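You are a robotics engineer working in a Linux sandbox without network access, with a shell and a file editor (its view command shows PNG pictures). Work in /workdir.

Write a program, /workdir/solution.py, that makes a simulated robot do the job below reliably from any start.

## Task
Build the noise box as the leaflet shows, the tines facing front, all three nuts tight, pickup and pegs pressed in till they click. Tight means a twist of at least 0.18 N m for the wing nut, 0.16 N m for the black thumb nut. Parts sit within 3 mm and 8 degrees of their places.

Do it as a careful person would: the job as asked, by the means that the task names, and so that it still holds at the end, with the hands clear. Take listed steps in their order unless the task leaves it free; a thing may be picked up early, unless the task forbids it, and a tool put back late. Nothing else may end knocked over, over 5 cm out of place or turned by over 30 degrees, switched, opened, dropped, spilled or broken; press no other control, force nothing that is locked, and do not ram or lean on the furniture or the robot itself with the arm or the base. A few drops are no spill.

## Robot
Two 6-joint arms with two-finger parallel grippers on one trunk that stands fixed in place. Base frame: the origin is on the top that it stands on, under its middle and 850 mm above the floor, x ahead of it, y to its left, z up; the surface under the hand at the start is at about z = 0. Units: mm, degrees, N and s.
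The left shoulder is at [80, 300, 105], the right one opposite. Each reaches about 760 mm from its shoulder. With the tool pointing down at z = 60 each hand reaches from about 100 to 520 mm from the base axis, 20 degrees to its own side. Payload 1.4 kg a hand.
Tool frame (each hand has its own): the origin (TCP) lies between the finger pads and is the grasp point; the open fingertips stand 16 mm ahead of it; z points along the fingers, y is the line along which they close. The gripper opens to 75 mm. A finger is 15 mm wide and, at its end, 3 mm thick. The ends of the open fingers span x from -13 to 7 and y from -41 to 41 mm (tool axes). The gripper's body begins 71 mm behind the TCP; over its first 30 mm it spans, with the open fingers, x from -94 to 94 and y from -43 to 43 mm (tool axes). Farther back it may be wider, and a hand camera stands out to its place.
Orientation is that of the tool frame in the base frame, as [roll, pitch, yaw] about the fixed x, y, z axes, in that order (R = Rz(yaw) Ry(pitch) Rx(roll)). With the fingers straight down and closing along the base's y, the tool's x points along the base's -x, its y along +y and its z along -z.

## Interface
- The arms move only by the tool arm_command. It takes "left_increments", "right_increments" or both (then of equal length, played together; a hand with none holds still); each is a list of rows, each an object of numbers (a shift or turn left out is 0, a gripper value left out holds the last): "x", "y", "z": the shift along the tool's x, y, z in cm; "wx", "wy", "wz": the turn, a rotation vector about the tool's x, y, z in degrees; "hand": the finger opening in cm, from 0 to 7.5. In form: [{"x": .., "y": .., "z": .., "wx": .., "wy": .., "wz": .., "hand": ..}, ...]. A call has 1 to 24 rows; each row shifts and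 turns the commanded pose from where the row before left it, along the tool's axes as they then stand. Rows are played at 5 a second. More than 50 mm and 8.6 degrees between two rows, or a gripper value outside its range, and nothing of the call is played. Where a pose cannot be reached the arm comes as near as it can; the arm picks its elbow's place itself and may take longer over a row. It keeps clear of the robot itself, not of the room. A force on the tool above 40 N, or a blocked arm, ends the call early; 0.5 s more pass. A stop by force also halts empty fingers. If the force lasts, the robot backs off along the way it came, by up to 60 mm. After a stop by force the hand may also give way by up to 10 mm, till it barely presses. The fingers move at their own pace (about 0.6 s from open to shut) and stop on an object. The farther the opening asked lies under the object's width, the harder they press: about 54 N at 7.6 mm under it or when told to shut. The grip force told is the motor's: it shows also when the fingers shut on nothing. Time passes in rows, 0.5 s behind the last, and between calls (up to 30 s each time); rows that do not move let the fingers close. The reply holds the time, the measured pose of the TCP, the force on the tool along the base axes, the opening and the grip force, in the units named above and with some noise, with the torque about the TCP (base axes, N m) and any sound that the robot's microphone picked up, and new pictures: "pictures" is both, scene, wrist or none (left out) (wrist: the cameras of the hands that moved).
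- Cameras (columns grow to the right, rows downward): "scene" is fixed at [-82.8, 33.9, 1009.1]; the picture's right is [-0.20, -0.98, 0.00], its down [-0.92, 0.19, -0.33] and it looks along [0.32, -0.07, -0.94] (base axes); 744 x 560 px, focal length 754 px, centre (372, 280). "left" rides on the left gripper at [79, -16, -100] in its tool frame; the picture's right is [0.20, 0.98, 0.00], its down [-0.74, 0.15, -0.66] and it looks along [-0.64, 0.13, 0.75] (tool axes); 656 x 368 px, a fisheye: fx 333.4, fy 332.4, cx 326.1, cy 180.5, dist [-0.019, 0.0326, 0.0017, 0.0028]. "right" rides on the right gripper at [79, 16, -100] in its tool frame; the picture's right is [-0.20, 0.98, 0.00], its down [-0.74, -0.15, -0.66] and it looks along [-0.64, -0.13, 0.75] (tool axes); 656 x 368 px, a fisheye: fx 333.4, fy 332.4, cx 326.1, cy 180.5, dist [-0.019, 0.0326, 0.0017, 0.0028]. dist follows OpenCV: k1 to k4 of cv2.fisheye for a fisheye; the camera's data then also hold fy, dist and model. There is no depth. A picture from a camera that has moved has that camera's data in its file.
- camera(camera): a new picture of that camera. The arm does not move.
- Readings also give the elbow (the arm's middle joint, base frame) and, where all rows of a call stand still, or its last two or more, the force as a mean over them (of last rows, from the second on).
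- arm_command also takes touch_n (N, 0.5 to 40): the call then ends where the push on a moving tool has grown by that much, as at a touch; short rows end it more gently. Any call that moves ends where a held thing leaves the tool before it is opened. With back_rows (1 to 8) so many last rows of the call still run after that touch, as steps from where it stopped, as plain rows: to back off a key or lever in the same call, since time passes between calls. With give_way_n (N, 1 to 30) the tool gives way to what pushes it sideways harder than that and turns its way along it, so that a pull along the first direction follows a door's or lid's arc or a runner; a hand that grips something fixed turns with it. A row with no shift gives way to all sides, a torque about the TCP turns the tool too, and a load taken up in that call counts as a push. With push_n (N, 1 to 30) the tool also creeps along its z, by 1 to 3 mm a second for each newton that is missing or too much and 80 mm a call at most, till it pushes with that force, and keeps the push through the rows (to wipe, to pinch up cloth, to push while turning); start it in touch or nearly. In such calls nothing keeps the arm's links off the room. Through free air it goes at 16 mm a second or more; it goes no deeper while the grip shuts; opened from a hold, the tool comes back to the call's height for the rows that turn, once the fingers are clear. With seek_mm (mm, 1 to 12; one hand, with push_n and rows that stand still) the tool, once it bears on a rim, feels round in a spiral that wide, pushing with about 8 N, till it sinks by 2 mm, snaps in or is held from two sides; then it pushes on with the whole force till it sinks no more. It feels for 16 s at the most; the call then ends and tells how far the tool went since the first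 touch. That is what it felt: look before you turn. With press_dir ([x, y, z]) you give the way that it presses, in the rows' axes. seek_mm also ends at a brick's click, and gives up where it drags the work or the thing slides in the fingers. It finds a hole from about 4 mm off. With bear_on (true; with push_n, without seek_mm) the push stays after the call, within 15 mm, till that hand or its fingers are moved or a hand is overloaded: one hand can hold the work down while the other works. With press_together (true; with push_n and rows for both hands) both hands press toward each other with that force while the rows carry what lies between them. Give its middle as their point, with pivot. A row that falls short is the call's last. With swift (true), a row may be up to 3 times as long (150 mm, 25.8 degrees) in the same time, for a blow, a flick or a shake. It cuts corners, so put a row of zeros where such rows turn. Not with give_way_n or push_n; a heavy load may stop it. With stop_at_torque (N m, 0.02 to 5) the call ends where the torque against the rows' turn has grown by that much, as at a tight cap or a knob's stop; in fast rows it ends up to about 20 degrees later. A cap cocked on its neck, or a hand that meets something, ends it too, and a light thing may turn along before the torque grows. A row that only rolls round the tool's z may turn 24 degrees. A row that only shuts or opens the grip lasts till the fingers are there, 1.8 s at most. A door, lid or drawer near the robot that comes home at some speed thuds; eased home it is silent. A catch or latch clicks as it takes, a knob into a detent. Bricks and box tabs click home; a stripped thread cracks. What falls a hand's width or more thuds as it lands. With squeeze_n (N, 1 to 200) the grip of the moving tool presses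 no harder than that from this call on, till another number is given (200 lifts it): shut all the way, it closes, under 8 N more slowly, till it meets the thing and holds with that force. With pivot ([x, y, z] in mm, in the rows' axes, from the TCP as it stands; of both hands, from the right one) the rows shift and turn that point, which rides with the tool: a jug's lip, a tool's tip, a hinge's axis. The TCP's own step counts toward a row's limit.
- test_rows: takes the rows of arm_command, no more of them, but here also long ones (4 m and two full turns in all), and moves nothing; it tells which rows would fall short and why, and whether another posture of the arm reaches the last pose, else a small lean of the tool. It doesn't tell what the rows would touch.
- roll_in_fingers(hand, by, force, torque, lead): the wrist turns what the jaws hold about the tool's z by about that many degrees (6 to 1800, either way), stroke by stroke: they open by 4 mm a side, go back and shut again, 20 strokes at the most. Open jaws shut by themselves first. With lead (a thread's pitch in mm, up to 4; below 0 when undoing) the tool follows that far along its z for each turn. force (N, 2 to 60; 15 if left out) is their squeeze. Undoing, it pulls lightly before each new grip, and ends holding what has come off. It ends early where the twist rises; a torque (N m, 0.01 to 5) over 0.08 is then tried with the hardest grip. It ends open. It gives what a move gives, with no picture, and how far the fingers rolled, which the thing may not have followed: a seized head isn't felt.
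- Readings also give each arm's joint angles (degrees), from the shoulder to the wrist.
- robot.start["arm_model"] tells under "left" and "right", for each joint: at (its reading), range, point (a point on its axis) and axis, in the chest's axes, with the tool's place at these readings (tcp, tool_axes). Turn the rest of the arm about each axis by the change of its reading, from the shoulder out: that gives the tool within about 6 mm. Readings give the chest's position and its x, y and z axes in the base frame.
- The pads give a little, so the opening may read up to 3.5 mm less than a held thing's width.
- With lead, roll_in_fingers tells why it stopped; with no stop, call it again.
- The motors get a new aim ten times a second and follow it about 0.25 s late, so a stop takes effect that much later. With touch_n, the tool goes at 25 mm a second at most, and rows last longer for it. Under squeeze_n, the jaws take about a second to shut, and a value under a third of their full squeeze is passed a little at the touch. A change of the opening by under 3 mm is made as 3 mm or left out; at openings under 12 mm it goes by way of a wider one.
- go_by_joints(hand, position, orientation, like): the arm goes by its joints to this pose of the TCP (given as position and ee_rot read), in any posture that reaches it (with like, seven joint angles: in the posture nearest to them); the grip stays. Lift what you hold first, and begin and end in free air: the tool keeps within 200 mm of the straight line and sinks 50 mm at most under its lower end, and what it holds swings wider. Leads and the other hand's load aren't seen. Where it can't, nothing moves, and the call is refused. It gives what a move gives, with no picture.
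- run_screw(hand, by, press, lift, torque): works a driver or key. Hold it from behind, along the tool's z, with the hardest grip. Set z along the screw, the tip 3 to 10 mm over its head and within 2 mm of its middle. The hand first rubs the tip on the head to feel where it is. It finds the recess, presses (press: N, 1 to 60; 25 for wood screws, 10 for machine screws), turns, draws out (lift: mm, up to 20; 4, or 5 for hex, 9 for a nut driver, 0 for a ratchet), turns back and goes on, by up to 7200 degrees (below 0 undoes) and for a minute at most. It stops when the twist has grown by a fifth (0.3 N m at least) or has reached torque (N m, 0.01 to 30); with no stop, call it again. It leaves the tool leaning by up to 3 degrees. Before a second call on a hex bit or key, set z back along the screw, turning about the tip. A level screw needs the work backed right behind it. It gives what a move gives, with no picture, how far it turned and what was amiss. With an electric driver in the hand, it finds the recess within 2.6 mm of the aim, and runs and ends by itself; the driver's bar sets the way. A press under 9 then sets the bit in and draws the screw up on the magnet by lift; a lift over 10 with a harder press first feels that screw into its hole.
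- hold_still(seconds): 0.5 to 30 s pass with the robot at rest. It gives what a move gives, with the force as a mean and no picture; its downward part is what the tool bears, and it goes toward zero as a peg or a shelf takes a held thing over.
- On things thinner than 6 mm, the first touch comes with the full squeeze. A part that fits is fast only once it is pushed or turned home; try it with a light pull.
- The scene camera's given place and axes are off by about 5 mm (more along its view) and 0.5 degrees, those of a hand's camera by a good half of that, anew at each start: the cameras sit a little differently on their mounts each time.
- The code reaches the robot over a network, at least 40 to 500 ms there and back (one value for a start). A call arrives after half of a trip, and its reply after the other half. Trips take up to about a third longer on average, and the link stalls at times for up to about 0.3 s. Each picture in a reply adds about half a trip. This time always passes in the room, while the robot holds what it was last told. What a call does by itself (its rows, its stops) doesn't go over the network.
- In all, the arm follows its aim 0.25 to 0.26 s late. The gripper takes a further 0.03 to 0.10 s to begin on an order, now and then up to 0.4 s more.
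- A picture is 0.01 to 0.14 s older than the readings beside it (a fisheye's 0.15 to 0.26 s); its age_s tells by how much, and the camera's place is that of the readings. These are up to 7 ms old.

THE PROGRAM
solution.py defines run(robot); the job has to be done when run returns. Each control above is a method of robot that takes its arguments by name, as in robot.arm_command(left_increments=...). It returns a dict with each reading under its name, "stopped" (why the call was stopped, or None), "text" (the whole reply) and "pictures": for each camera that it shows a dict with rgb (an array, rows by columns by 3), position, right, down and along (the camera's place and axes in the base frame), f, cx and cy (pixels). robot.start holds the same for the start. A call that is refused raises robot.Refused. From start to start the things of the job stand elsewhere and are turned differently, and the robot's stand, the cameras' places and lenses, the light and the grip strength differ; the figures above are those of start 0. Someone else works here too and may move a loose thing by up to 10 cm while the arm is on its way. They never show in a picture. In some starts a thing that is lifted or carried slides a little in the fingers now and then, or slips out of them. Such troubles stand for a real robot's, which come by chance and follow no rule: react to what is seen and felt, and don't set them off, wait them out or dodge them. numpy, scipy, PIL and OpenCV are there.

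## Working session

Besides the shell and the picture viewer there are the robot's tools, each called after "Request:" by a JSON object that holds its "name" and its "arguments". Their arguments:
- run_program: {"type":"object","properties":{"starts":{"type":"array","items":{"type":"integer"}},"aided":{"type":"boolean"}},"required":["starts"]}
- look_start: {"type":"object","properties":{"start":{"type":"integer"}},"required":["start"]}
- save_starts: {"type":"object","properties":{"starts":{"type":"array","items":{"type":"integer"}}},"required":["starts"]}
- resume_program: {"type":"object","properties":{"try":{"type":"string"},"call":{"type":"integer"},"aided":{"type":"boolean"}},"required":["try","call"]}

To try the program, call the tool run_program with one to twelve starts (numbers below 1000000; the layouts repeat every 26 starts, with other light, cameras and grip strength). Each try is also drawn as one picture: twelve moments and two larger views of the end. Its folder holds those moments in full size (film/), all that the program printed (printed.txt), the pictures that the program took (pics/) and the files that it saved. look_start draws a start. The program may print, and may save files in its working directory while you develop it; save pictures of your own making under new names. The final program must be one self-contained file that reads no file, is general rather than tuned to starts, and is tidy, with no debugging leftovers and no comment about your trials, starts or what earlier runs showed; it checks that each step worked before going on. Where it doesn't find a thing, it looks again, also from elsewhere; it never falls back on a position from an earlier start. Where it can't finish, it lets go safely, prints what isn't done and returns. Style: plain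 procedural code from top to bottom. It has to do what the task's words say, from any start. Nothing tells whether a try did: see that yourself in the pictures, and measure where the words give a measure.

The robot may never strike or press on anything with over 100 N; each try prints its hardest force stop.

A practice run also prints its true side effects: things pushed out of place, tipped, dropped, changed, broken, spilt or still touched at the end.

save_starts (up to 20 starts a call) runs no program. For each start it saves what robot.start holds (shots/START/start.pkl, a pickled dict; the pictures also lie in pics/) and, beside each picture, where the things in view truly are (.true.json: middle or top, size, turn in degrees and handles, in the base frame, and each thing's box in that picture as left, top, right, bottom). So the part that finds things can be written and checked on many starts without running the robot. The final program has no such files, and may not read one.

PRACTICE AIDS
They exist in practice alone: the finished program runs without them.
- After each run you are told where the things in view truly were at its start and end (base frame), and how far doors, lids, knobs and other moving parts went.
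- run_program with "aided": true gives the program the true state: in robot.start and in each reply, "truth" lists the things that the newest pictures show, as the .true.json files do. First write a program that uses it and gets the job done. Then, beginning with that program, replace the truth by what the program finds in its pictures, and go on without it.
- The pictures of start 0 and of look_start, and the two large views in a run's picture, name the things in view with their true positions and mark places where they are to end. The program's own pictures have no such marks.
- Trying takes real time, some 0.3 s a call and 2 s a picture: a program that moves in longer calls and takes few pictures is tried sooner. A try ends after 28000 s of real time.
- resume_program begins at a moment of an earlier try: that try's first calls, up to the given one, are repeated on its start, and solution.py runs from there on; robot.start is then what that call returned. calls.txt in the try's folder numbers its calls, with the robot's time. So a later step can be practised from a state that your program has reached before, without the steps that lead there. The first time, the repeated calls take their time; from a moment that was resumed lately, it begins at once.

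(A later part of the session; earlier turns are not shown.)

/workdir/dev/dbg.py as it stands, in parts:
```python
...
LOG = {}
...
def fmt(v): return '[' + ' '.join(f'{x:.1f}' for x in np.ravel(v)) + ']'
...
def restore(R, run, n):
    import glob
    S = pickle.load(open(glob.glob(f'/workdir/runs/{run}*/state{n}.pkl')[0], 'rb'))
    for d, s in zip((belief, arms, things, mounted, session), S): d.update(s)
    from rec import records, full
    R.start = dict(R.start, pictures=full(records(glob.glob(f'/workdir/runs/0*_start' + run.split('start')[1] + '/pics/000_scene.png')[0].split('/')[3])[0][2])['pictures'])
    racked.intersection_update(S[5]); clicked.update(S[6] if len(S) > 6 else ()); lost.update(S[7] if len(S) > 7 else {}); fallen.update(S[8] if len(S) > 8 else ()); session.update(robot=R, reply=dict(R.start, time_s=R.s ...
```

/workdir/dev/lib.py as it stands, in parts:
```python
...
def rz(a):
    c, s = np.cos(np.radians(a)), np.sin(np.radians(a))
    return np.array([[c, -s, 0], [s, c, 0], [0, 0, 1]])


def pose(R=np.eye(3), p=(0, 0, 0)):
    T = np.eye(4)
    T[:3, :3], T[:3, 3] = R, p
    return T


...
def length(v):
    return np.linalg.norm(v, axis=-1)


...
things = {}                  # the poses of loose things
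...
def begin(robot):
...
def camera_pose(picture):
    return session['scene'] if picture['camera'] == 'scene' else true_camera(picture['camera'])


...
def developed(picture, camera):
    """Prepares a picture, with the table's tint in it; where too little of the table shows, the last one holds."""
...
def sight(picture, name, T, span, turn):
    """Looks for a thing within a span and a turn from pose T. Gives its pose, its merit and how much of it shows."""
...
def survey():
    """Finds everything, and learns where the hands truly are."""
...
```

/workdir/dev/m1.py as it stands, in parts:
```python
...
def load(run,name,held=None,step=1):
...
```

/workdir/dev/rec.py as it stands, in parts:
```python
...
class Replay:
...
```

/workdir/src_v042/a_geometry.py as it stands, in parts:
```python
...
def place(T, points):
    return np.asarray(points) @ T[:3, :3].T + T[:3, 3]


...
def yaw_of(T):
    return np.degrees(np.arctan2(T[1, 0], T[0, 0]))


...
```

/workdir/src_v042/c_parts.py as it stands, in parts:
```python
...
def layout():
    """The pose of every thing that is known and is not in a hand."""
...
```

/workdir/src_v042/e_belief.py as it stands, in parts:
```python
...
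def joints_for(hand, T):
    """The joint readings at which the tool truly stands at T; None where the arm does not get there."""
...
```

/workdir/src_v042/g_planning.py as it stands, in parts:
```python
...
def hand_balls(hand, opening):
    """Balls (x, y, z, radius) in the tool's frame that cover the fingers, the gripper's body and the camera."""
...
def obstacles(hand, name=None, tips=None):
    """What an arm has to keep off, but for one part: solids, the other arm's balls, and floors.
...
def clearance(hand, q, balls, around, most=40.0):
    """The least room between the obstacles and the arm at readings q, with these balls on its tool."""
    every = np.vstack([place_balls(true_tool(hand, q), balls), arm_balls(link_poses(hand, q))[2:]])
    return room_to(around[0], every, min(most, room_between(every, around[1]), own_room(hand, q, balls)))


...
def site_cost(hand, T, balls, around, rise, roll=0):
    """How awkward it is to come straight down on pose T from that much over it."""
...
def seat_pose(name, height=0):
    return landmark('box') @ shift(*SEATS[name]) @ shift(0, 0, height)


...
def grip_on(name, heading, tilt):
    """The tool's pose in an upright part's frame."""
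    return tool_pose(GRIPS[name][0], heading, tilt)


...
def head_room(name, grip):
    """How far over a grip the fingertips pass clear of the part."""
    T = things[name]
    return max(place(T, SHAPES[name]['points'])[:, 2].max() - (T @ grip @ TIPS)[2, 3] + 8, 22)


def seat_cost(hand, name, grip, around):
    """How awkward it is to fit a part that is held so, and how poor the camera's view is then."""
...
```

```bash
cd /workdir; grep -n "notice\|PLAN\|FOUND\|TROUBLE\|SEIZE\|RAKE\|STATE" runs/043_start1021/log.txt | grep -v "notice $" | cut -c1-330 | head -50; ls runs/043_start1021/*.pkl
```

```text
8:[18 29s]   notice stand [296.6 250.7 -0.0] t0 h174 new; bridge [344.9 -290.5 -0.0] t0 h177 new; left wing nut [382.3 -9.6 -0.0] t0 h176 new; black sleeve [210.7 -188.9 -0.0] t0 h176 new; large bell [192.8 -312.3 -0.0] t0 h176 new; white sleeve [197.7 -230.4 -0.0] t0 h176 new; small bell [281.5 -347.3 -0.0] t0 h176 new; thumb n
11:[20 35s]   notice right wing nut [375.7 -101.4 0.0] t0 h74 new; pickup [388.5 -159.0 -0.0] t0 h75 new
14:[22 39s]   notice comb [409.2 129.4 -0.0] t0 h128 new
28:[36 72s] STATE 36 before bridge
29:[36 72s] PLAN bridge ('right', 'tilt 8')
66:[65 116s] STATE 65 before comb
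67:[65 116s] SEIZE comb None
68:[65 116s] RAKE comb None
69:[65 116s] PLAN comb None
73:[69 137s]   notice comb [407.4 129.2 -0.0] t0 h174 new
74:[69 137s] FOUND comb [407.4 129.2 -0.0] t0 h174 4 
75:[69 137s] SEIZE comb None
76:[69 137s] RAKE comb None
77:[69 137s] PLAN comb None
78:[69 137s] TROUBLE there is no room to take the comb
90:[83 177s]   notice comb [408.8 128.0 -0.0] t0 h158 new
91:[83 177s] FOUND comb [408.8 128.0 -0.0] t0 h158 4 
92:[83 177s] SEIZE comb None
93:[83 177s] RAKE comb None
94:[83 177s] PLAN comb None
95:[83 177s] TROUBLE there is no room to take the comb
105:[97 218s]   notice comb [408.9 127.9 -0.0] t0 h159 new
106:[97 218s] FOUND comb [408.9 127.9 -0.0] t0 h159 4 
107:[97 218s] SEIZE comb None
108:[97 218s] RAKE comb None
109:[97 218s] PLAN comb None
110:[97 218s] TROUBLE there is no room to take the comb
120:[111 257s]   notice comb [409.0 127.7 -0.0] t0 h163 new
121:[111 257s] FOUND comb [409.0 127.7 -0.0] t0 h163 4 blind
122:[111 257s] SEIZE comb None
123:[111 257s] RAKE comb None
124:[111 257s] PLAN comb None
125:[111 257s] TROUBLE there is no room to take the comb
137:[125 296s]   notice comb [408.7 127.8 -0.0] t0 h152 new
138:[125 296s] FOUND comb [408.7 127.8 -0.0] t0 h152 4 
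139:[125 296s] SEIZE comb None
140:[125 296s] RAKE comb None
141:[125 296s] PLAN comb None
142:[125 296s] TROUBLE there is no room to take the comb
154:[139 335s]   notice comb [408.4 127.0 -0.0] t0 h144 new
155:[139 335s] FOUND comb [408.4 127.0 -0.0] t0 h144 4 
156:[139 335s] SEIZE comb None
157:[139 335s] RAKE comb None
158:[139 335s] PLAN comb None
159:[139 335s] TROUBLE there is no room to take the comb
171:[153 376s]   notice comb [408.3 127.6 -0.0] t0 h160 new
172:[153 376s] FOUND comb [408.3 127.6 -0.0] t0 h160 4 blind
173:[153 376s] SEIZE comb None
174:[153 376s] RAKE comb None
175:[153 376s] PLAN comb None
runs/043_start1021/fits.pkl
runs/043_start1021/rec.pkl
runs/043_start1021/state36.pkl
runs/043_start1021/state65.pkl
```

```bash
cd /workdir/dev; export OMP_NUM_THREADS=1; cat > c1.py <<'E'
from dbg import *
from rec import *
class R: pass
R.start={}; 
LOG['R']=R
restore(R,'043_start1021',65)
for k,T in layout().items(): print(k, fmt(T[:3,3]), round(yaw_of(T)))
name='comb'
(tips, width)=GRIPS[name]
for hand in SIDE:
    at_pick, at_seat = (obstacles(hand, name, place(T, tips)) for T in (things[name], seat_pose(name)))
    for spare in (22,11,5.5):
      wide = hand_balls(hand, min(width + spare, 75))
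      rise = head_room(name, grip_on(name, 0, 0)) + 3
      for tilt in (0, 8, -8, 16, -16, 24, -24, 32, -32, 40):
        o=[]
        for h in (0,180):
            T=things[name] @ grip_on(name, h, tilt)
            q=joints_for(hand,T)
            o.append((h, round(site_cost(hand,T,wide,at_pick,rise),1), None if q is None else round(clearance(hand,q,wide,at_pick),1), round(seat_cost(hand,name,grip_on(name,h,tilt),at_seat),1)))
        if spare==22: print(hand,spare,tilt,o)
E
python3 c1.py; python3 - <<'E'
import cv2,numpy as np
a=cv2.imread('/workdir/runs/043_start1021/pics/009_scene.png')
import glob
f=sorted(glob.glob('/workdir/runs/043_start1021/pics/*_left.png'))
b=cv2.imread(f[-1]); print(f[-1])
b=np.vstack([b,np.zeros((560-368,656,3),np.uint8)])
cv2.imwrite('/workdir/v/a.png',np.hstack([a,b]))
E
```

```text
/workdir/runs/043_start1021/pics/201_left.pngTraceback (most recent call last):
  File "/workdir/dev/c1.py", line 6, in <module>
    restore(R,'043_start1021',65)
    ~~~~~~~^^^^^^^^^^^^^^^^^^^^^^
  File "/workdir/dev/dbg.py", line 86, in restore
    R.start = dict(R.start, pictures=full(records(glob.glob(f'/workdir/runs/0*_start' + run.split('start')[1] + '/pics/000_scene.png')[0].split('/')[3])[0][2])['pictures'])
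                                          ~~~~~~~^^^^^^^^^^^^^^^^^^^^^^^^^^^^^^^^^^^^^^^^^^^^^^^^^^^^^^^^^^^^^^^^^^^^^^^^^^^^^^^^^^^^^^^^^^^^^^^^^^^^^^^
  File "/workdir/dev/rec.py", line 21, in records
    run = min(glob.glob(f'/workdir/runs/{run}*'), key=len); out = []; f = open(run + '/rec.pkl', 'rb')
                                                                          ~~~~^^^^^^^^^^^^^^^^^^^^^^^^
FileNotFoundError: [Errno 2] No such file or directory: '/workdir/runs/042_start1021/rec.pkl'
```

View /workdir/v/a.png

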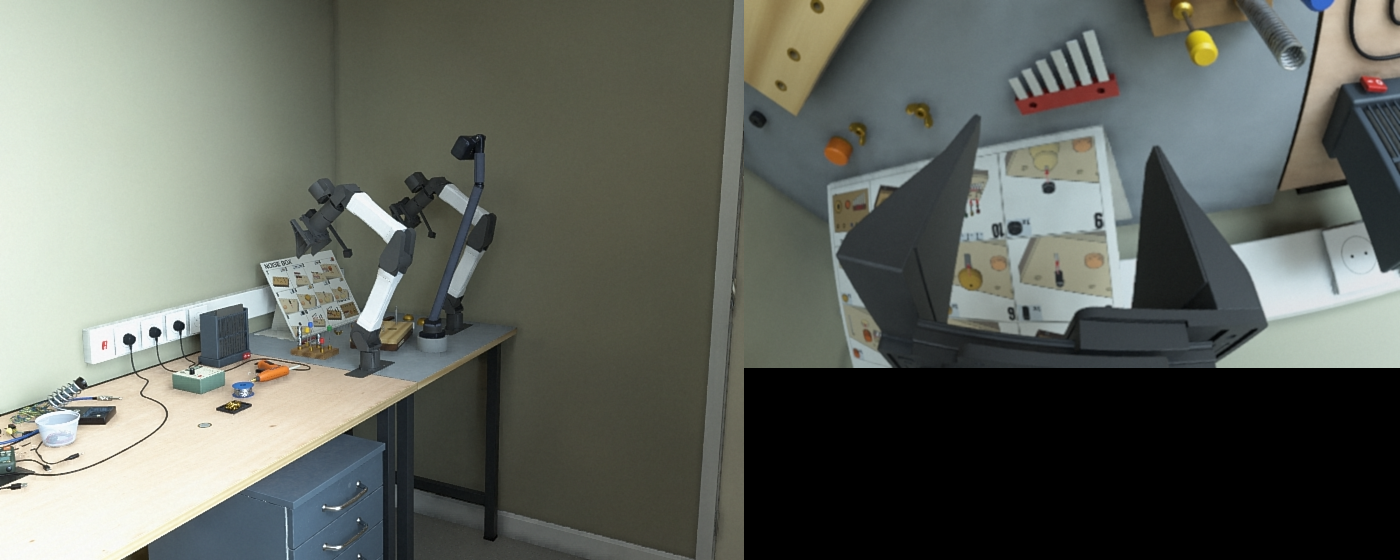

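```bash
cd /workdir/dev; export OMP_NUM_THREADS=1; sed -i "s|records(glob.glob(f'/workdir/runs/0\*_start' + run.split('start')\[1\] + '/pics/000_scene.png')\[0\].split('/')\[3\])|records(next(f for f in sorted(glob.glob(f'/workdir/runs/0*_start' + run.split('start')[1] + '/rec.pkl')) if glob.glob(f[:-7] + 'pics/000_scene.png')).split('/')[3])|" dbg.py; python3 c1.py
```

```text
box [190.6 -7.7 43.0] -73
leaflet [418.8 29.9 0.0] -81
stand [296.6 250.7 -0.0] -88
green peg [253.4 227.2 6.0] -88
blue peg [295.9 272.6 6.0] -88
short spring [297.4 228.7 6.0] -88
yellow peg [341.3 230.2 6.0] -88
long spring [339.8 274.1 6.0] -88
red peg [251.9 271.2 6.0] -88
left wing nut [382.1 -6.9 0.0] 15
black sleeve [211.2 -188.4 -0.0] 0
large bell [189.9 -314.1 -0.0] 0
white sleeve [198.0 -228.6 -0.0] 0
small bell [281.5 -347.3 -0.0] 0
thumb nut [294.3 -246.9 -0.0] 0
right wing nut [373.1 -104.6 -0.0] -15
pickup [385.9 -159.5 -0.0] 0
comb [409.2 129.4 -0.0] -91
bridge [159.3 53.8 42.9] -73
left 22 0 [(0, inf, np.float64(-17.8), np.float64(11.2)), (180, inf, np.float64(-20.1), inf)]
left 22 8 [(0, inf, np.float64(-18.3), np.float64(11.5)), (180, inf, np.float64(-17.8), inf)]
left 22 -8 [(0, inf, np.float64(-16.6), np.float64(13.2)), (180, inf, np.float64(-24.1), inf)]
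left 22 16 [(0, inf, np.float64(-18.9), np.float64(12.2)), (180, inf, None, inf)]
left 22 -16 [(0, inf, np.float64(-17.4), np.float64(86.5)), (180, inf, np.float64(-30.0), inf)]
left 22 24 [(0, inf, np.float64(-18.7), np.float64(13.1)), (180, inf, None, inf)]
left 22 -24 [(0, inf, np.float64(-17.2), inf), (180, inf, np.float64(-32.4), inf)]
left 22 32 [(0, inf, np.float64(-19.3), np.float64(14.2)), (180, inf, None, inf)]
left 22 -32 [(0, inf, np.float64(-16.5), inf), (180, inf, np.float64(-35.0), inf)]
left 22 40 [(0, inf, np.float64(-23.1), np.float64(15.0)), (180, inf, None, inf)]
right 22 0 [(0, inf, None, inf), (180, inf, None, np.float64(18.0))]
right 22 8 [(0, inf, None, inf), (180, inf, None, np.float64(16.1))]
right 22 -8 [(0, inf, None, inf), (180, inf, None, inf)]
right 22 16 [(0, inf, None, inf), (180, inf, None, np.float64(14.5))]
right 22 -16 [(0, inf, None, inf), (180, inf, None, inf)]
right 22 24 [(0, inf, None, inf), (180, inf, np.float64(-17.3), np.float64(13.1))]
right 22 -24 [(0, inf, None, inf), (180, inf, None, inf)]
right 22 32 [(0, inf, None, inf), (180, inf, np.float64(-16.7), np.float64(14.9))]
right 22 -32 [(0, inf, None, inf), (180, inf, None, inf)]
right 22 40 [(0, inf, None, inf), (180, inf, np.float64(-17.0), np.float64(24.5))]
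```

View /workdir/runs/043_start1021/pics/000_scene.png

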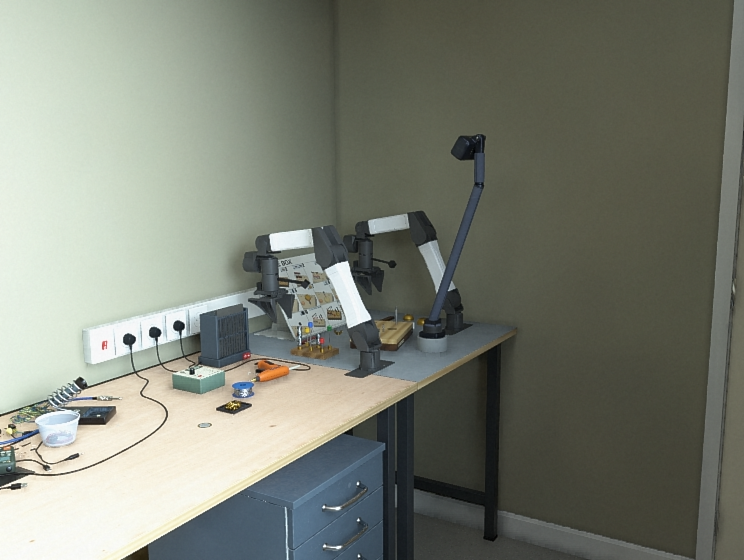

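```bash
cd /workdir; python3 - <<'E'
import json,glob
seen={}
for f in sorted(glob.glob('runs/04[123]_start*/pics/000_scene.json'))+sorted(glob.glob('shots/*/pics/000_scene.json'),key=lambda f:int(f.split('/')[1]))[:60]:
    d=json.load(open(f)); s=int(f.split('/')[1].split('start')[-1])
    print(f.split('/')[1], s%26, [round(x) for x in d['position']], [round(x,2) for x in d['along']], round(d['f']))
E
```

```text
041_start177 21 [-180, 391, 788] [0.42, -0.53, -0.74] 769
041_start178 22 [-122, 179, 1019] [0.36, -0.19, -0.91] 709
041_start179 23 [44, 52, 1024] [0.2, -0.02, -0.98] 665
041_start180 24 [-79, 420, 846] [0.32, -0.51, -0.8] 702
041_start181 25 [7, -57, 1001] [0.22, 0.06, -0.97] 646
041_start182 0 [-74, -46, 1016] [0.25, 0.06, -0.97] 622
041_start183 1 [-49, -98, 1024] [0.23, 0.1, -0.97] 638
041_start184 2 [-355, 770, 1011] [0.45, -0.62, -0.65] 769
041_start185 3 [-105, 10, 1028] [0.36, 0.03, -0.93] 769
041_start186 4 [-141, 821, 1003] [0.29, -0.65, -0.7] 769
041_start187 5 [-54, 379, 854] [0.39, -0.42, -0.82] 670
041_start188 6 [97, -6, 1014] [0.18, 0.02, -0.98] 680
042_start1021 7 [-1139, 2240, 670] [0.51, -0.84, -0.18] 769
042_start1022 8 [45, 72, 1036] [0.19, -0.1, -0.98] 638
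042_start1023 9 [-271, 383, 901] [0.45, -0.46, -0.77] 769
042_start1024 10 [-79, 172, 981] [0.38, -0.19, -0.9] 769
042_start1025 11 [-112, 368, 874] [0.33, -0.49, -0.81] 723
042_start1026 12 [-78, -35, 999] [0.37, 0.07, -0.93] 761
042_start1027 13 [-27, 66, 1040] [0.26, -0.08, -0.96] 738
042_start1028 14 [48, -27, 1039] [0.19, 0.07, -0.98] 656
042_start1029 15 [45, 57, 1056] [0.18, -0.07, -0.98] 636
042_start1030 16 [-117, 31, 1006] [0.42, 0.0, -0.91] 769
042_start1031 17 [-119, 63, 1031] [0.34, -0.12, -0.93] 744
042_start1032 18 [-182, 360, 880] [0.45, -0.41, -0.79] 711
043_start1021 7 [-1139, 2240, 670] [0.51, -0.84, -0.18] 769
043_start1031 17 [-119, 63, 1031] [0.34, -0.12, -0.93] 744
0 0 [-83, 34, 1009] [0.32, -0.07, -0.94] 754
1 1 [-91, -131, 1007] [0.27, 0.14, -0.95] 639
2 2 [-496, 973, 1335] [0.43, -0.6, -0.68] 769
3 3 [-149, 70, 1009] [0.43, -0.07, -0.9] 769
4 4 [-196, 829, 970] [0.34, -0.66, -0.67] 769
5 5 [-55, 56, 972] [0.35, -0.05, -0.93] 739
6 6 [-71, -34, 962] [0.37, 0.06, -0.93] 719
7 7 [-50, 114, 975] [0.33, -0.11, -0.94] 720
8 8 [25, -9, 1037] [0.18, 0.02, -0.98] 645
9 9 [-264, 369, 912] [0.44, -0.45, -0.78] 769
10 10 [-175, 327, 881] [0.44, -0.44, -0.78] 696
11 11 [38, 6, 1024] [0.18, 0.0, -0.98] 690
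12 12 [-20, 149, 1006] [0.27, -0.14, -0.95] 624
13 13 [-14, -26, 1048] [0.22, 0.05, -0.97] 684
14 14 [-87, -94, 996] [0.33, 0.14, -0.93] 675
15 15 [-82, 404, 905] [0.34, -0.47, -0.82] 723
16 16 [40, 15, 1053] [0.17, 0.0, -0.99] 631
17 17 [-120, 109, 1024] [0.37, -0.12, -0.92] 765
18 18 [-1, 64, 1044] [0.21, -0.1, -0.97] 632
19 19 [-239, 381, 860] [0.46, -0.49, -0.74] 751
20 20 [101, 137, 1014] [0.14, -0.18, -0.97] 632
21 21 [-149, 299, 860] [0.38, -0.42, -0.82] 744
22 22 [-58, 150, 1044] [0.29, -0.15, -0.94] 681
23 23 [-113, -139, 973] [0.37, 0.2, -0.91] 751
24 24 [9, 214, 978] [0.2, -0.26, -0.94] 608
25 25 [-15, 133, 981] [0.29, -0.19, -0.94] 688
```

```bash
cd /workdir/dev; export OMP_NUM_THREADS=1; cat > c2.py <<'E'
import sys, time, pickle, numpy as np, lib
from lib import *
from rec import *
run = sys.argv[1]
R = Replay(run); keep = []
n0 = lib.notice
def t(T): return f'({T[0,3]:.0f} {T[1,3]:.0f} {yaw_of(T):.0f})'
def notice_(p):
    loc = sight(p, 'leaflet', things['leaflet'], 30, 3); t0 = time.time()
    found = [sight(p, 'leaflet', pose(rz(-90), (500, y, 0)), 80, 5) for y in (-150, 0, 150)]
    print(f"  {R.n} {p['camera'][0]} z{camera_pose(p)[2,3]:.0f} loc {t(loc[0])} {loc[1]:.2f} {loc[2]:.2f} | " + ' '.join(f'{t(T)} {w:.2f} {s:.2f}' for T, w, s in found), f'{time.time()-t0:.1f}s', flush=True)
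    n0(p)
lib.notice = notice_
begin(R)
p = developed(R.start['pictures']['scene'], 'scene')
print(run, 'scene', ' '.join(f'{t(T)} {w:.2f} {s:.2f}' for T, w, s in [sight(p, 'leaflet', pose(rz(-90), (500, y, 0)), 80, 5) for y in (-150, 0, 150)]))
survey(); print('  end', t(things['leaflet']))
E
(for r in 043_start1021 041_start184 041_start177 041_start178; do python3 c2.py $r; done > /tmp/o1.txt 2>&1 &  for r in 041_start186 041_start179 041_start180 041_start181; do python3 c2.py $r; done > /tmp/o2.txt 2>&1; wait); cat /tmp/o1.txt /tmp/o2.txt; python3 -c "
import json;d=json.load(open('/workdir/shots/0/pics/000_scene.true.json'));print([x['name'] for x in (d if isinstance(d,list) else d.get('things',d))])"
```

```text
043_start1021 scene (449 -59 -98) 0.51 1.00 (422 -28 -97) 0.43 1.00 (419 30 -81) 0.53 1.00
  18 l z299 loc (447 45 -81) 0.55 0.44 | (454 -105 -92) 1.49 0.23 (457 1 -92) 2.00 0.20 (462 147 -92) 0.79 0.52 0.1s
  20 l z278 loc (448 23 -85) 0.65 0.31 | (452 -70 -92) 1.70 0.42 (454 -68 -92) 1.70 0.42 (460 147 -91) 1.23 0.21 0.2s
  22 l z271 loc (441 27 -84) 0.40 0.43 | (452 -67 -92) 1.45 0.52 (452 -67 -92) 1.45 0.52 (460 143 -92) 0.79 0.25 0.2s
  31 r z290 loc (439 38 -83) 0.48 0.51 | (452 -151 -92) 0.91 0.31 (456 23 -91) 1.00 0.30 (448 148 -87) 0.51 0.68 0.2s
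  33 r z265 loc (453 25 -82) 0.27 0.38 | (453 -54 -91) 1.63 0.27 (453 -54 -91) 1.63 0.27 (458 135 -91) 0.62 0.27 0.2s
  35 r z256 loc (441 41 -83) 0.46 0.58 | (450 -164 -91) 1.48 0.31 (450 -63 -91) 1.52 0.46 (460 171 -91) 0.74 0.26 0.2s
  end (419 30 -81)
041_start184 scene (518 -130 -89) 1.26 1.00 (517 -96 -90) 0.80 1.00 (410 138 -89) 0.40 1.00
  14 l z296 loc (534 -136 -90) 1.60 0.69 | (534 -136 -90) 1.60 0.69 (528 -30 -90) 0.87 0.56 (529 71 -90) 1.16 0.25 0.1s
  16 l z263 loc (533 -148 -90) 0.93 0.22 | (534 -147 -90) 0.93 0.22 (534 -34 -90) 1.15 0.39 (534 71 -90) 0.95 0.29 0.2s
  18 l z255 loc (538 -138 -91) 1.60 0.38 | (544 -144 -90) 1.65 0.39 (534 -37 -90) 0.69 0.64 (537 71 -90) 0.73 0.52 0.2s
  27 r z296 loc (522 -146 -92) 1.78 0.25 | (523 -147 -91) 1.78 0.25 (526 -40 -91) 0.81 0.65 (474 201 -84) 0.27 0.23 0.2s
  29 r z274 loc (521 -145 -91) 1.30 0.35 | (522 -145 -92) 1.30 0.35 (527 -27 -91) 0.69 0.25 (533 168 -92) 0.50 0.61 0.2s
  31 r z265 loc (518 -155 -92) 1.63 0.42 | (518 -156 -92) 1.62 0.42 (525 -42 -91) 1.19 0.51 (530 110 -92) 1.35 0.17 0.2s
  end (518 -155 -92)
041_start177 scene (492 -161 -90) 0.75 0.91 (491 -60 -89) 1.03 0.72 (490 51 -89) 0.92 0.52
  14 l z294 loc (473 -60 -89) 2.00 0.20 | (476 -98 -89) 2.00 0.20 (472 -20 -89) 2.00 0.19 (471 61 -88) 1.23 0.43 0.1s
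  16 l z269 loc (472 -52 -89) 1.69 0.34 | (474 -127 -89) 0.90 0.33 (474 -50 -89) 1.70 0.34 (471 62 -89) 1.22 0.23 0.2s
  18 l z260 loc (473 -52 -89) 1.51 0.55 | (473 -152 -88) 0.86 0.61 (473 -52 -89) 1.51 0.55 (471 59 -89) 0.94 0.39 0.2s
  27 r z298 loc (462 -48 -91) 1.74 0.35 | (462 -156 -90) 2.00 0.18 (464 -50 -90) 1.82 0.33 (465 157 -89) 0.48 0.73 0.2s
  29 r z280 loc (460 -51 -91) 1.41 0.36 | (459 -161 -91) 1.29 0.26 (460 -50 -91) 1.41 0.36 (465 159 -90) 0.97 0.43 0.2s
  31 r z275 loc (459 -60 -91) 1.78 0.51 | (460 -161 -91) 1.12 0.39 (460 -59 -91) 1.78 0.51 (463 130 -91) 1.60 0.17 0.2s
  end (459 -60 -91)
041_start178 scene (476 -94 -89) 1.05 0.82 (475 13 -89) 1.70 0.87 (478 123 -89) 0.84 0.98
  14 l z297 loc (473 7 -88) 1.90 0.32 | (478 -96 -88) 0.81 0.65 (472 6 -88) 1.89 0.32 (467 132 -87) 1.38 0.21 0.1s
  16 l z274 loc (469 9 -88) 1.62 0.38 | (477 -195 -88) 0.93 0.53 (469 9 -88) 1.60 0.38 (466 122 -88) 1.28 0.30 0.2s
  18 l z268 loc (471 7 -88) 1.43 0.56 | (476 -140 -88) 1.64 0.18 (471 7 -88) 1.43 0.56 (468 120 -87) 1.04 0.44 0.2s
  27 r z290 loc (471 19 -88) 1.72 0.33 | (477 -150 -88) 1.12 0.31 (471 20 -88) 1.72 0.33 (466 123 -88) 0.84 0.67 0.2s
  29 r z263 loc (470 21 -88) 1.32 0.37 | (473 -88 -88) 0.95 0.28 (470 21 -88) 1.31 0.37 (465 139 -88) 0.89 0.21 0.2s
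  31 r z258 loc (471 21 -88) 1.36 0.61 | (470 -88 -88) 0.94 0.48 (470 12 -88) 1.29 0.62 (464 124 -88) 1.13 0.46 0.2s
  end (471 21 -88)
041_start186 scene (466 -111 -89) 0.98 1.00 (463 -105 -89) 1.05 1.00 (460 96 -88) 0.33 1.00
  14 l z297 loc (455 -100 -87) 1.86 0.31 | (455 -100 -87) 1.86 0.31 (453 -36 -87) 1.96 0.19 (449 60 -87) 0.95 0.30 0.1s
  16 l z277 loc (456 -110 -87) 1.65 0.39 | (455 -110 -87) 1.65 0.39 (451 2 -87) 1.40 0.32 (446 103 -87) 1.23 0.22 0.2s
  18 l z270 loc (454 -110 -88) 1.21 0.60 | (453 -109 -88) 1.23 0.60 (453 -3 -88) 0.77 0.45 (446 101 -87) 0.91 0.33 0.2s
  27 r z294 loc (445 -114 -89) 1.98 0.23 | (446 -114 -89) 1.98 0.23 (444 -21 -89) 0.98 0.28 (441 99 -90) 0.71 0.64 0.2s
  29 r z275 loc (447 -105 -89) 1.31 0.27 | (447 -105 -89) 1.31 0.27 (443 42 -88) 0.67 0.38 (440 148 -89) 0.77 0.37 0.2s
  31 r z267 loc (452 -108 -88) 1.73 0.44 | (452 -108 -88) 1.73 0.44 (445 0 -88) 1.19 0.57 (437 97 -85) 0.94 0.41 0.2s
  end (452 -108 -88)
041_start179 scene (472 -148 -92) 1.04 0.57 (476 -41 -92) 1.80 0.57 (477 66 -92) 1.01 0.59
  14 l z294 loc (467 -42 -91) 1.98 0.21 | (466 -113 -91) 1.98 0.21 (467 1 -91) 1.95 0.21 (467 69 -90) 1.10 0.44 0.1s
  16 l z269 loc (467 -42 -91) 1.69 0.35 | (465 -141 -90) 0.85 0.30 (466 -44 -90) 1.67 0.35 (467 66 -90) 1.10 0.24 0.2s
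  18 l z265 loc (466 -44 -90) 1.39 0.50 | (465 -148 -91) 0.90 0.60 (465 -44 -90) 1.38 0.50 (467 134 -90) 1.18 0.22 0.2s
  27 r z299 loc (460 -37 -91) 1.81 0.29 | (456 -152 -91) 1.34 0.21 (460 -38 -91) 1.81 0.28 (460 67 -92) 0.84 0.63 0.2s
  30 r z279 loc (458 -38 -92) 1.50 0.33 | (454 -147 -92) 1.29 0.23 (457 -38 -92) 1.48 0.34 (463 170 -91) 0.90 0.45 0.2s
  32 r z269 loc (454 -46 -92) 1.72 0.52 | (454 -147 -92) 1.11 0.39 (454 -46 -92) 1.71 0.52 (463 136 -92) 1.23 0.18 0.2s
  end (454 -46 -92)
041_start180 scene (527 -135 -89) 0.76 0.93 (523 -33 -88) 1.09 0.78 (522 85 -90) 0.84 0.58
  14 l z293 loc (515 -26 -88) 1.94 0.36 | (519 -129 -88) 0.95 0.68 (513 -27 -88) 1.95 0.36 (509 157 -88) 0.87 0.31 0.1s
  16 l z266 loc (512 -24 -88) 1.70 0.35 | (516 -145 -88) 0.98 0.28 (511 -25 -88) 1.69 0.36 (509 88 -88) 1.27 0.25 0.2s
  18 l z255 loc (512 -18 -88) 1.38 0.67 | (515 -128 -88) 1.01 0.62 (511 -25 -89) 1.41 0.67 (510 86 -88) 1.15 0.49 0.2s
  27 r z294 loc (514 -24 -88) 2.00 0.20 | (519 -128 -88) 1.89 0.21 (512 10 -88) 1.33 0.24 (512 93 -88) 1.07 0.48 0.2s
  29 r z272 loc (514 -9 -88) 1.16 0.38 | (519 -120 -88) 0.85 0.34 (514 -9 -88) 1.16 0.38 (510 94 -87) 1.04 0.37 0.2s
  31 r z262 loc (521 -13 -88) 1.85 0.57 | (519 -121 -88) 0.94 0.50 (521 -13 -88) 1.85 0.57 (510 144 -88) 1.26 0.20 0.2s
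  36 l z196 loc (521 -6 -91) 0.00 0.00 | (502 -125 -100) 0.00 0.00 (502 27 -100) 0.00 0.00 (492 273 -98) 0.32 0.14 0.1s
  40 l z197 loc (529 -18 -85) 1.37 0.15 | (529 -87 -89) 1.49 0.16 (524 -81 -88) 1.34 0.16 (510 55 -87) 1.28 0.18 0.1s
  end (521 -13 -88)
041_start181 scene (473 -119 -92) 0.81 0.71 (477 -18 -92) 1.68 0.61 (483 96 -92) 1.17 0.56
  14 l z297 loc (466 -16 -91) 1.98 0.21 | (465 -84 -91) 0.98 0.30 (467 -15 -91) 2.00 0.21 (467 91 -91) 1.01 0.29 0.1s
  16 l z270 loc (463 -14 -91) 1.72 0.33 | (463 -134 -91) 0.63 0.34 (463 -14 -91) 1.72 0.33 (465 99 -90) 1.16 0.23 0.2s
  18 l z261 loc (466 -16 -90) 1.52 0.54 | (463 -117 -91) 1.12 0.59 (466 -16 -91) 1.52 0.54 (466 52 -90) 0.79 0.44 0.2s
  27 r z295 loc (460 -15 -92) 1.34 0.67 | (455 -133 -92) 1.07 0.28 (460 -15 -92) 1.33 0.66 (462 97 -91) 0.83 0.75 0.2s
  30 r z275 loc (456 -6 -92) 1.25 0.34 | (453 -117 -92) 1.11 0.32 (456 -6 -92) 1.25 0.34 (460 110 -92) 0.93 0.39 0.2s
  32 r z267 loc (457 -15 -92) 1.50 0.57 | (452 -117 -92) 0.85 0.49 (457 -15 -92) 1.50 0.57 (462 129 -92) 1.94 0.17 0.2s
  end (457 -15 -92)
['noise box body', 'walnut bridge', 'tine comb', 'long black sleeve', 'large bell', 'short white sleeve', 'small bell', 'wing nut', 'wing nut', 'orange pickup', 'black thumb nut', 'short spring peg', 'long spring peg', 'red tone peg', 'yellow tone peg', 'green tone peg']
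```

Request:
{"name": "save_starts", "arguments": {"starts": [215,241,267,293,319,345,371,397,210,236,262,288,314,212,238,264,290,316,217,243]}}

```text
shots/215: start.pkl, pics/000_scene.true.json, pics/000_right.true.json, pics/000_left.true.json
shots/241: start.pkl, pics/000_scene.true.json, pics/000_right.true.json, pics/000_left.true.json
shots/267: start.pkl, pics/000_scene.true.json, pics/000_right.true.json, pics/000_left.true.json
shots/293: start.pkl, pics/000_scene.true.json, pics/000_right.true.json, pics/000_left.true.json
shots/319: start.pkl, pics/000_scene.true.json, pics/000_right.true.json, pics/000_left.true.json
shots/345: start.pkl, pics/000_scene.true.json, pics/000_right.true.json, pics/000_left.true.json
shots/371: start.pkl, pics/000_scene.true.json, pics/000_right.true.json, pics/000_left.true.json
shots/397: start.pkl, pics/000_scene.true.json, pics/000_right.true.json, pics/000_left.true.json
shots/210: start.pkl, pics/000_scene.true.json, pics/000_right.true.json, pics/000_left.true.json
shots/236: start.pkl, pics/000_scene.true.json, pics/000_right.true.json, pics/000_left.true.json
shots/262: start.pkl, pics/000_scene.true.json, pics/000_right.true.json, pics/000_left.true.json
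shots/288: start.pkl, pics/000_scene.true.json, pics/000_right.true.json, pics/000_left.true.json
shots/314: start.pkl, pics/000_scene.true.json, pics/000_right.true.json, pics/000_left.true.json
shots/212: start.pkl, pics/000_scene.true.json, pics/000_right.true.json, pics/000_left.true.json
shots/238: start.pkl, pics/000_scene.true.json, pics/000_right.true.json, pics/000_left.true.json
shots/264: start.pkl, pics/000_scene.true.json, pics/000_right.true.json, pics/000_left.true.json
shots/290: start.pkl, pics/000_scene.true.json, pics/000_right.true.json, pics/000_left.true.json
shots/316: start.pkl, pics/000_scene.true.json, pics/000_right.true.json, pics/000_left.true.json
shots/217: start.pkl, pics/000_scene.true.json, pics/000_right.true.json, pics/000_left.true.json
shots/243: start.pkl, pics/000_scene.true.json, pics/000_right.true.json, pics/000_left.true.json
```

```bash
cd /workdir; python3 - <<'E'
import json,glob,numpy as np
n=0
for f in sorted(glob.glob('runs/*_start*/pics/000_scene.json'))+sorted(glob.glob('shots/*/pics/000_scene.json'),key=lambda f:int(f.split('/')[1])):
    d=json.load(open(f)); s=int(f.split('/')[1].split('start')[-1].split('_')[0]) if f.split('/')[1].split('start')[-1].split('_')[0].isdigit() else -1
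    n+=1
    if np.linalg.norm(np.subtract(d['position'],(250,0,0)))>1500: print(f.split('/')[1], s%26, [round(x) for x in d['position']])
print(n)
E
ls runs/042_start1031/pics | grep png | wc -l; awk 'NR>=840 && NR<=1530' runs/042_start1031/calls.txt | awk '$4=="camera"' | wc -l; cat runs/042_start1031/pics/$(ls runs/042_start1031/pics | grep json | sed -n 300p)
```

```text
011_start2 2 [-496, 973, 1335]
027_start63 11 [-450, 1057, 1169]
030_start137 7 [-1149, 2089, 1121]
042_start1021 7 [-1139, 2240, 670]
043_start1021 7 [-1139, 2240, 670]
2 2 [-496, 973, 1335]
210 2 [-275, 1095, 1335]
215 7 [-318, 910, 1351]
288 2 [-811, 945, 1101]
345 7 [-546, 1088, 1021]
397 7 [-328, 880, 1371]
226
371
162
{"position": [94.7, -170.1, 225.1], "right": [-0.4799, 0.8773, 0.0093], "down": [0.6509, 0.3488, 0.6743], "along": [0.5883, 0.3296, -0.7384], "f": 333.4, "cx": 326.1, "cy": 180.5, "fy": 332.4, "dist": [-0.019, 0.0326, 0.0017, 0.0028], "model": "fisheye", "age_s": 0.219}
```

```bash
cd /workdir/dev; export OMP_NUM_THREADS=1; cat > c3.py <<'E'
import sys, time, pickle, numpy as np, lib
from lib import *
from rec import *
run = sys.argv[1]
R = Replay(run); out = []
n0 = lib.notice
def t(T): return f'({T[0,3]:.0f} {T[1,3]:.0f} {yaw_of(T):.0f})'
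def wide(p):
    for T, w, s in [sight(p, 'leaflet', pose(rz(-90), (500, y, 0)), 80, 5) for y in (-150, 0, 150)]:
        out.append(((w - 0.5) * min(s, 0.5), R.n, p['camera'][0], round(camera_pose(p)[2, 3]), T, w, s))
def notice_(p): wide(p); n0(p)
lib.notice = notice_
f0 = lib.find_leaflet
def f(p): wide(p); f0(p)
lib.find_leaflet = f
try: lib.run(R)
except End as e: print('END', e)
L = things['leaflet']
ok = lambda o: length(o[4][:2, 3] - L[:2, 3]) < 35
print(run, t(L), len(out) // 3)
for tag, g in (('right', [o for o in out if ok(o)]), ('wrong', [o for o in out if not ok(o)])):
    print('  ', tag, '; '.join(f'{o[0]:.2f} n{o[1]}{o[2]} z{o[3]} {t(o[4])} {o[5]:.1f} {o[6]:.2f}' for o in sorted(g, key=lambda o: -o[0])[:4]))
E
(for r in 041_start184 041_start177 041_start180; do python3 c3.py $r; done > /tmp/o1.txt 2>&1 &  for r in 041_start186 043_start1031 041_start188; do python3 c3.py $r; done > /tmp/o2.txt 2>&1; wait); cat /tmp/o1.txt /tmp/o2.txt
```

```text
The noise box is built.
041_start184 (520 -159 -93) 26
   right 0.60 n422r z179 (514 -156 -92) 1.9 0.43; 0.55 n14l z296 (534 -136 -90) 1.6 0.69; 0.48 n99r z165 (516 -162 -92) 1.5 0.47; 0.47 n249r z173 (519 -158 -92) 1.8 0.37
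   wrong 0.38 n578r z163 (524 -43 -92) 1.3 0.48; 0.34 n31r z265 (525 -42 -91) 1.2 0.51; 0.31 n578r z163 (513 -231 -92) 1.6 0.28; 0.25 n16l z263 (534 -34 -90) 1.2 0.39
The noise box is built.
041_start177 (459 -60 -91) 24
   right 0.64 n31r z275 (460 -59 -91) 1.8 0.51; 0.55 n70l z169 (458 -57 -91) 1.8 0.42; 0.54 n388r z176 (454 -58 -91) 1.7 0.46; 0.53 n67l z171 (455 -54 -91) 1.6 0.47
   wrong 0.31 n248r z162 (457 154 -90) 1.3 0.38; 0.31 n14l z294 (471 61 -88) 1.2 0.43; 0.30 n14l z294 (476 -98 -89) 2.0 0.20; 0.29 n14l z294 (472 -20 -89) 2.0 0.19
The noise box is built.
041_start180 (522 -14 -88) 27
   right 0.68 n31r z262 (521 -13 -88) 1.9 0.57; 0.53 n14l z293 (513 -27 -88) 1.9 0.36; 0.49 n108r z163 (527 -13 -86) 1.5 0.51; 0.46 n869l z239 (522 -14 -88) 1.6 0.40
   wrong 0.32 n18l z255 (510 86 -88) 1.2 0.49; 0.29 n27r z294 (519 -128 -88) 1.9 0.21; 0.27 n27r z294 (512 93 -88) 1.1 0.48; 0.25 n18l z255 (515 -128 -88) 1.0 0.62
The noise box is built.
041_start186 (446 -112 -88) 24
   right 0.65 n399r z172 (446 -115 -88) 1.8 0.51; 0.54 n31r z267 (452 -108 -88) 1.7 0.44; 0.54 n786l z243 (454 -120 -89) 1.6 0.51; 0.54 n399r z172 (445 -105 -89) 1.6 0.52
   wrong 0.36 n485r z167 (443 -1 -88) 1.4 0.40; 0.35 n31r z267 (445 0 -88) 1.2 0.57; 0.29 n16l z277 (451 2 -87) 1.4 0.32; 0.27 n14l z297 (453 -36 -87) 2.0 0.19
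The noise box is built.
043_start1031 (476 -25 -86) 25
   right 0.65 n31r z257 (477 -24 -86) 1.8 0.62; 0.50 n18l z259 (457 -49 -89) 1.5 0.57; 0.48 n248r z158 (468 -25 -86) 1.5 0.54; 0.48 n0s z1031 (463 -45 -89) 1.5 0.73
   wrong 0.36 n99l z146 (474 -135 -86) 1.2 0.54; 0.34 n248r z158 (461 84 -86) 1.6 0.30; 0.32 n827l z238 (470 86 -86) 1.1 0.50; 0.31 n18l z259 (456 63 -88) 1.2 0.41
The noise box is built.
041_start188 (507 32 -91) 24
   right 0.59 n0s z1014 (512 43 -89) 1.7 0.56; 0.56 n27r z293 (517 33 -90) 1.6 0.53; 0.50 n813l z222 (515 23 -91) 1.5 0.50; 0.50 n842l z239 (506 24 -90) 1.8 0.39
   wrong 0.30 n0s z1014 (511 157 -89) 1.1 0.55; 0.29 n783l z179 (504 -14 -91) 1.3 0.36; 0.29 n929l z198 (504 135 -90) 1.1 0.58; 0.27 n18l z264 (517 148 -89) 1.0 0.48
```

```bash
cd /workdir; python3 - <<'E'
import glob,cv2,numpy as np,json
fs=sorted(glob.glob('runs/042_start1031/pics/*.png'),key=lambda f:int(f.split('/')[-1].split('_')[0]))
print(len(fs), fs[-1])
for i,f in enumerate(fs):
    if i>=195:
        d=json.load(open(f[:-4]+'.json')); print(i, f.split('/')[-1][:-4], [round(x) for x in d['position']], end=' | ')
E
```

```text
371 runs/042_start1031/pics/1603_left.png
195 876_left [231, 140, 171] | 196 878_left [230, 139, 171] | 197 880_left [232, 138, 162] | 198 882_left [227, 140, 153] | 199 885_left [229, 140, 196] | 200 889_left [219, 240, 232] | 201 891_left [220, 253, 200] | 202 893_left [220, 253, 178] | 203 895_left [221, 253, 177] | 204 897_left [221, 253, 177] | 205 899_left [221, 253, 200] | 206 902_left [307, 88, 235] | 207 904_left [308, 86, 229] | 208 906_left [307, 86, 227] | 209 909_left [308, 83, 218] | 210 911_left [307, 86, 210] | 211 914_left [307, 86, 255] | 212 919_left [138, 219, 237] | 213 921_left [139, 227, 206] | 214 923_left [138, 227, 185] | 215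 926_left [139, 225, 183] | 216 928_left [139, 225, 183] | 217 930_left [139, 226, 206] | 218 933_left [258, 73, 236] | 219 937_left [253, 70, 231] | 220 941_left [253, 69, 228] | 221 943_left [254, 66, 221] | 222 945_left [258, 73, 212] | 223 948_left [259, 74, 256] | 224 952_left [134, 259, 241] | 225 954_left [133, 270, 210] | 226 956_left [132, 269, 188] | 227 958_left [133, 268, 187] | 228 960_left [133, 268, 187] | 229 962_left [133, 269, 210] | 230 965_left [161, -6, 243] | 231 967_left [165, -9, 235] | 232 970_left [164, -11, 234] | 233 972_left [166, -14, 226] | 234 974_left [162, -10, 219] | 235 976_left [162, -10, 216] | 236 979_left [162, -8, 262] | 237 983_left [195, 255, 209] | 238 985_left [196, 266, 187] | 239 987_left [196, 266, 155] | 240 989_left [196, 265, 153] | 241 991_left [196, 264, 153] | 242 993_left [196, 265, 172] | 243 996_left [301, -93, 221] | 244 999_left [301, -91, 218] | 245 1003_left [301, -90, 215] | 246 1005_left [301, -90, 214] | 247 1007_left [302, -92, 206] | 248 1009_left [301, -93, 206] | 249 1011_left [300, -93, 208] | 250 1020_left [301, -98, 208] | 251 1030_left [303, -101, 208] | 252 1039_left [303, -102, 208] | 253 1048_left [307, -98, 213] | 254 1057_left [304, -96, 211] | 255 1066_left [304, -96, 210] | 256 1075_left [304, -102, 210] | 257 1084_left [305, -102, 210] | 258 1094_left [304, -97, 211] | 259 1096_left [304, -98, 206] | 260 1098_left [302, -92, 204] | 261 1100_left [303, -91, 207] | 262 1109_left [304, -98, 207] | 263 1114_left [305, -99, 212] | 264 1123_left [305, -99, 211] | 265 1128_left [300, -99, 213] | 266 1130_left [300, -101, 208] | 267 1132_left [300, -93, 206] | 268 1134_left [301, -93, 208] | 269 1143_left [302, -102, 208] | 270 1152_left [306, -102, 210] | 271 1157_left [305, -98, 211] | 272 1159_left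 [305, -100, 209] | 273 1161_left [301, -93, 205] | 274 1163_left [304, -92, 207] | 275 1167_left [300, -94, 212] | 276 1176_left [301, -101, 212] | 277 1185_left [300, -90, 213] | 278 1194_left [304, -98, 211] | 279 1203_left [294, -94, 214] | 280 1212_left [304, -92, 210] | 281 1214_left [305, -94, 203] | 282 1216_left [300, -93, 205] | 283 1218_left [302, -92, 207] | 284 1228_left [305, -104, 206] | 285 1237_left [304, -104, 208] | 286 1244_left [303, -102, 213] | 287 1253_left [301, -96, 211] | 288 1262_left [303, -98, 211] | 289 1271_left [296, -89, 212] | 290 1280_left [301, -100, 213] | 291 1289_left [302, -91, 210] | 292 1291_left [303, -92, 209] | 293 1293_left [298, -94, 206] | 294 1295_left [299, -93, 208] | 295 1305_left [296, -96, 208] | 296 1314_left [298, -94, 207] | 297 1317_left [293, -96, 213] | 298 1324_left [296, -96, 211] | 299 1333_left [299, -102, 211] | 300 1339_left [298, -97, 211] | 301 1348_left [299, -97, 210] | 302 1357_left [299, -97, 209] | 303 1359_left [300, -100, 204] | 304 1361_left [295, -96, 206] | 305 1363_left [296, -95, 208] | 306 1367_left [295, -95, 215] | 307 1370_left [295, -95, 215] | 308 1373_left [295, -95, 215] | 309 1375_left [295, -95, 215] | 310 1380_left [336, 177, 67] | 311 1394_right [191, -180, 241] | 312 1397_right [117, -85, 206] | 313 1402_left [316, 163, 221] | 314 1406_left [240, 408, 204] | 315 1411_left [331, 190, 122] | 316 1413_left [336, 185, 82] | 317 1415_left [335, 183, 59] | 318 1420_left [335, 185, 60] | 319 1422_left [335, 185, 60] | 320 1424_left [333, 186, 79] | 321 1426_left [345, 122, 103] | 322 1436_left [273, 177, 220] | 323 1440_left [219, 383, 167] | 324 1444_left [240, 259, 218] | 325 1449_left [384, 246, 210] | 326 1452_left [377, 242, 205] | 327 1457_left [241, 258, 221] | 328 1461_left [346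, 104, 224] | 329 1466_left [380, 237, 208] | 330 1469_left [378, 242, 217] | 331 1474_left [239, 261, 221] | 332 1478_left [347, 106, 223] | 333 1484_right [329, 114, 94] | 334 1486_right [326, 116, 44] | 335 1495_right [189, -183, 242] | 336 1499_right [118, -84, 205] | 337 1503_left [242, 265, 222] | 338 1507_left [344, 106, 222] | 339 1513_right [331, 110, 92] | 340 1515_right [322, 116, 48] | 341 1518_right [322, 117, 31] | 342 1521_right [321, 118, 31] | 343 1523_right [321, 118, 31] | 344 1525_right [320, 115, 47] | 345 1528_right [302, -122, 243] | 346 1533_right [298, -124, 238] | 347 1536_right [299, -122, 237] | 348 1538_right [309, -121, 227] | 349 1540_right [306, -125, 226] | 350 1542_right [301, -126, 236] | 351 1545_right [300, -122, 233] | 352 1551_right [300, -122, 233] | 353 1553_right [310, -122, 221] | 354 1555_right [305, -124, 216] | 355 1558_right [308, -124, 261] | 356 1564_left [160, 261, 197] | 357 1566_left [158, 260, 175] | 358 1568_left [160, 259, 128] | 359 1572_left [161, 259, 126] | 360 1574_left [161, 259, 126] | 361 1576_left [159, 260, 149] | 362 1580_left [104, -132, 182] | 363 1583_left [104, -140, 178] | 364 1585_left [104, -141, 179] | 365 1592_left [105, -138, 175] | 366 1594_left [105, -138, 176] | 367 1596_left [105, -139, 168] | 368 1598_left [102, -135, 163] | 369 1600_left [102, -136, 159] | 370 1603_left [103, -134, 204] | 
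```

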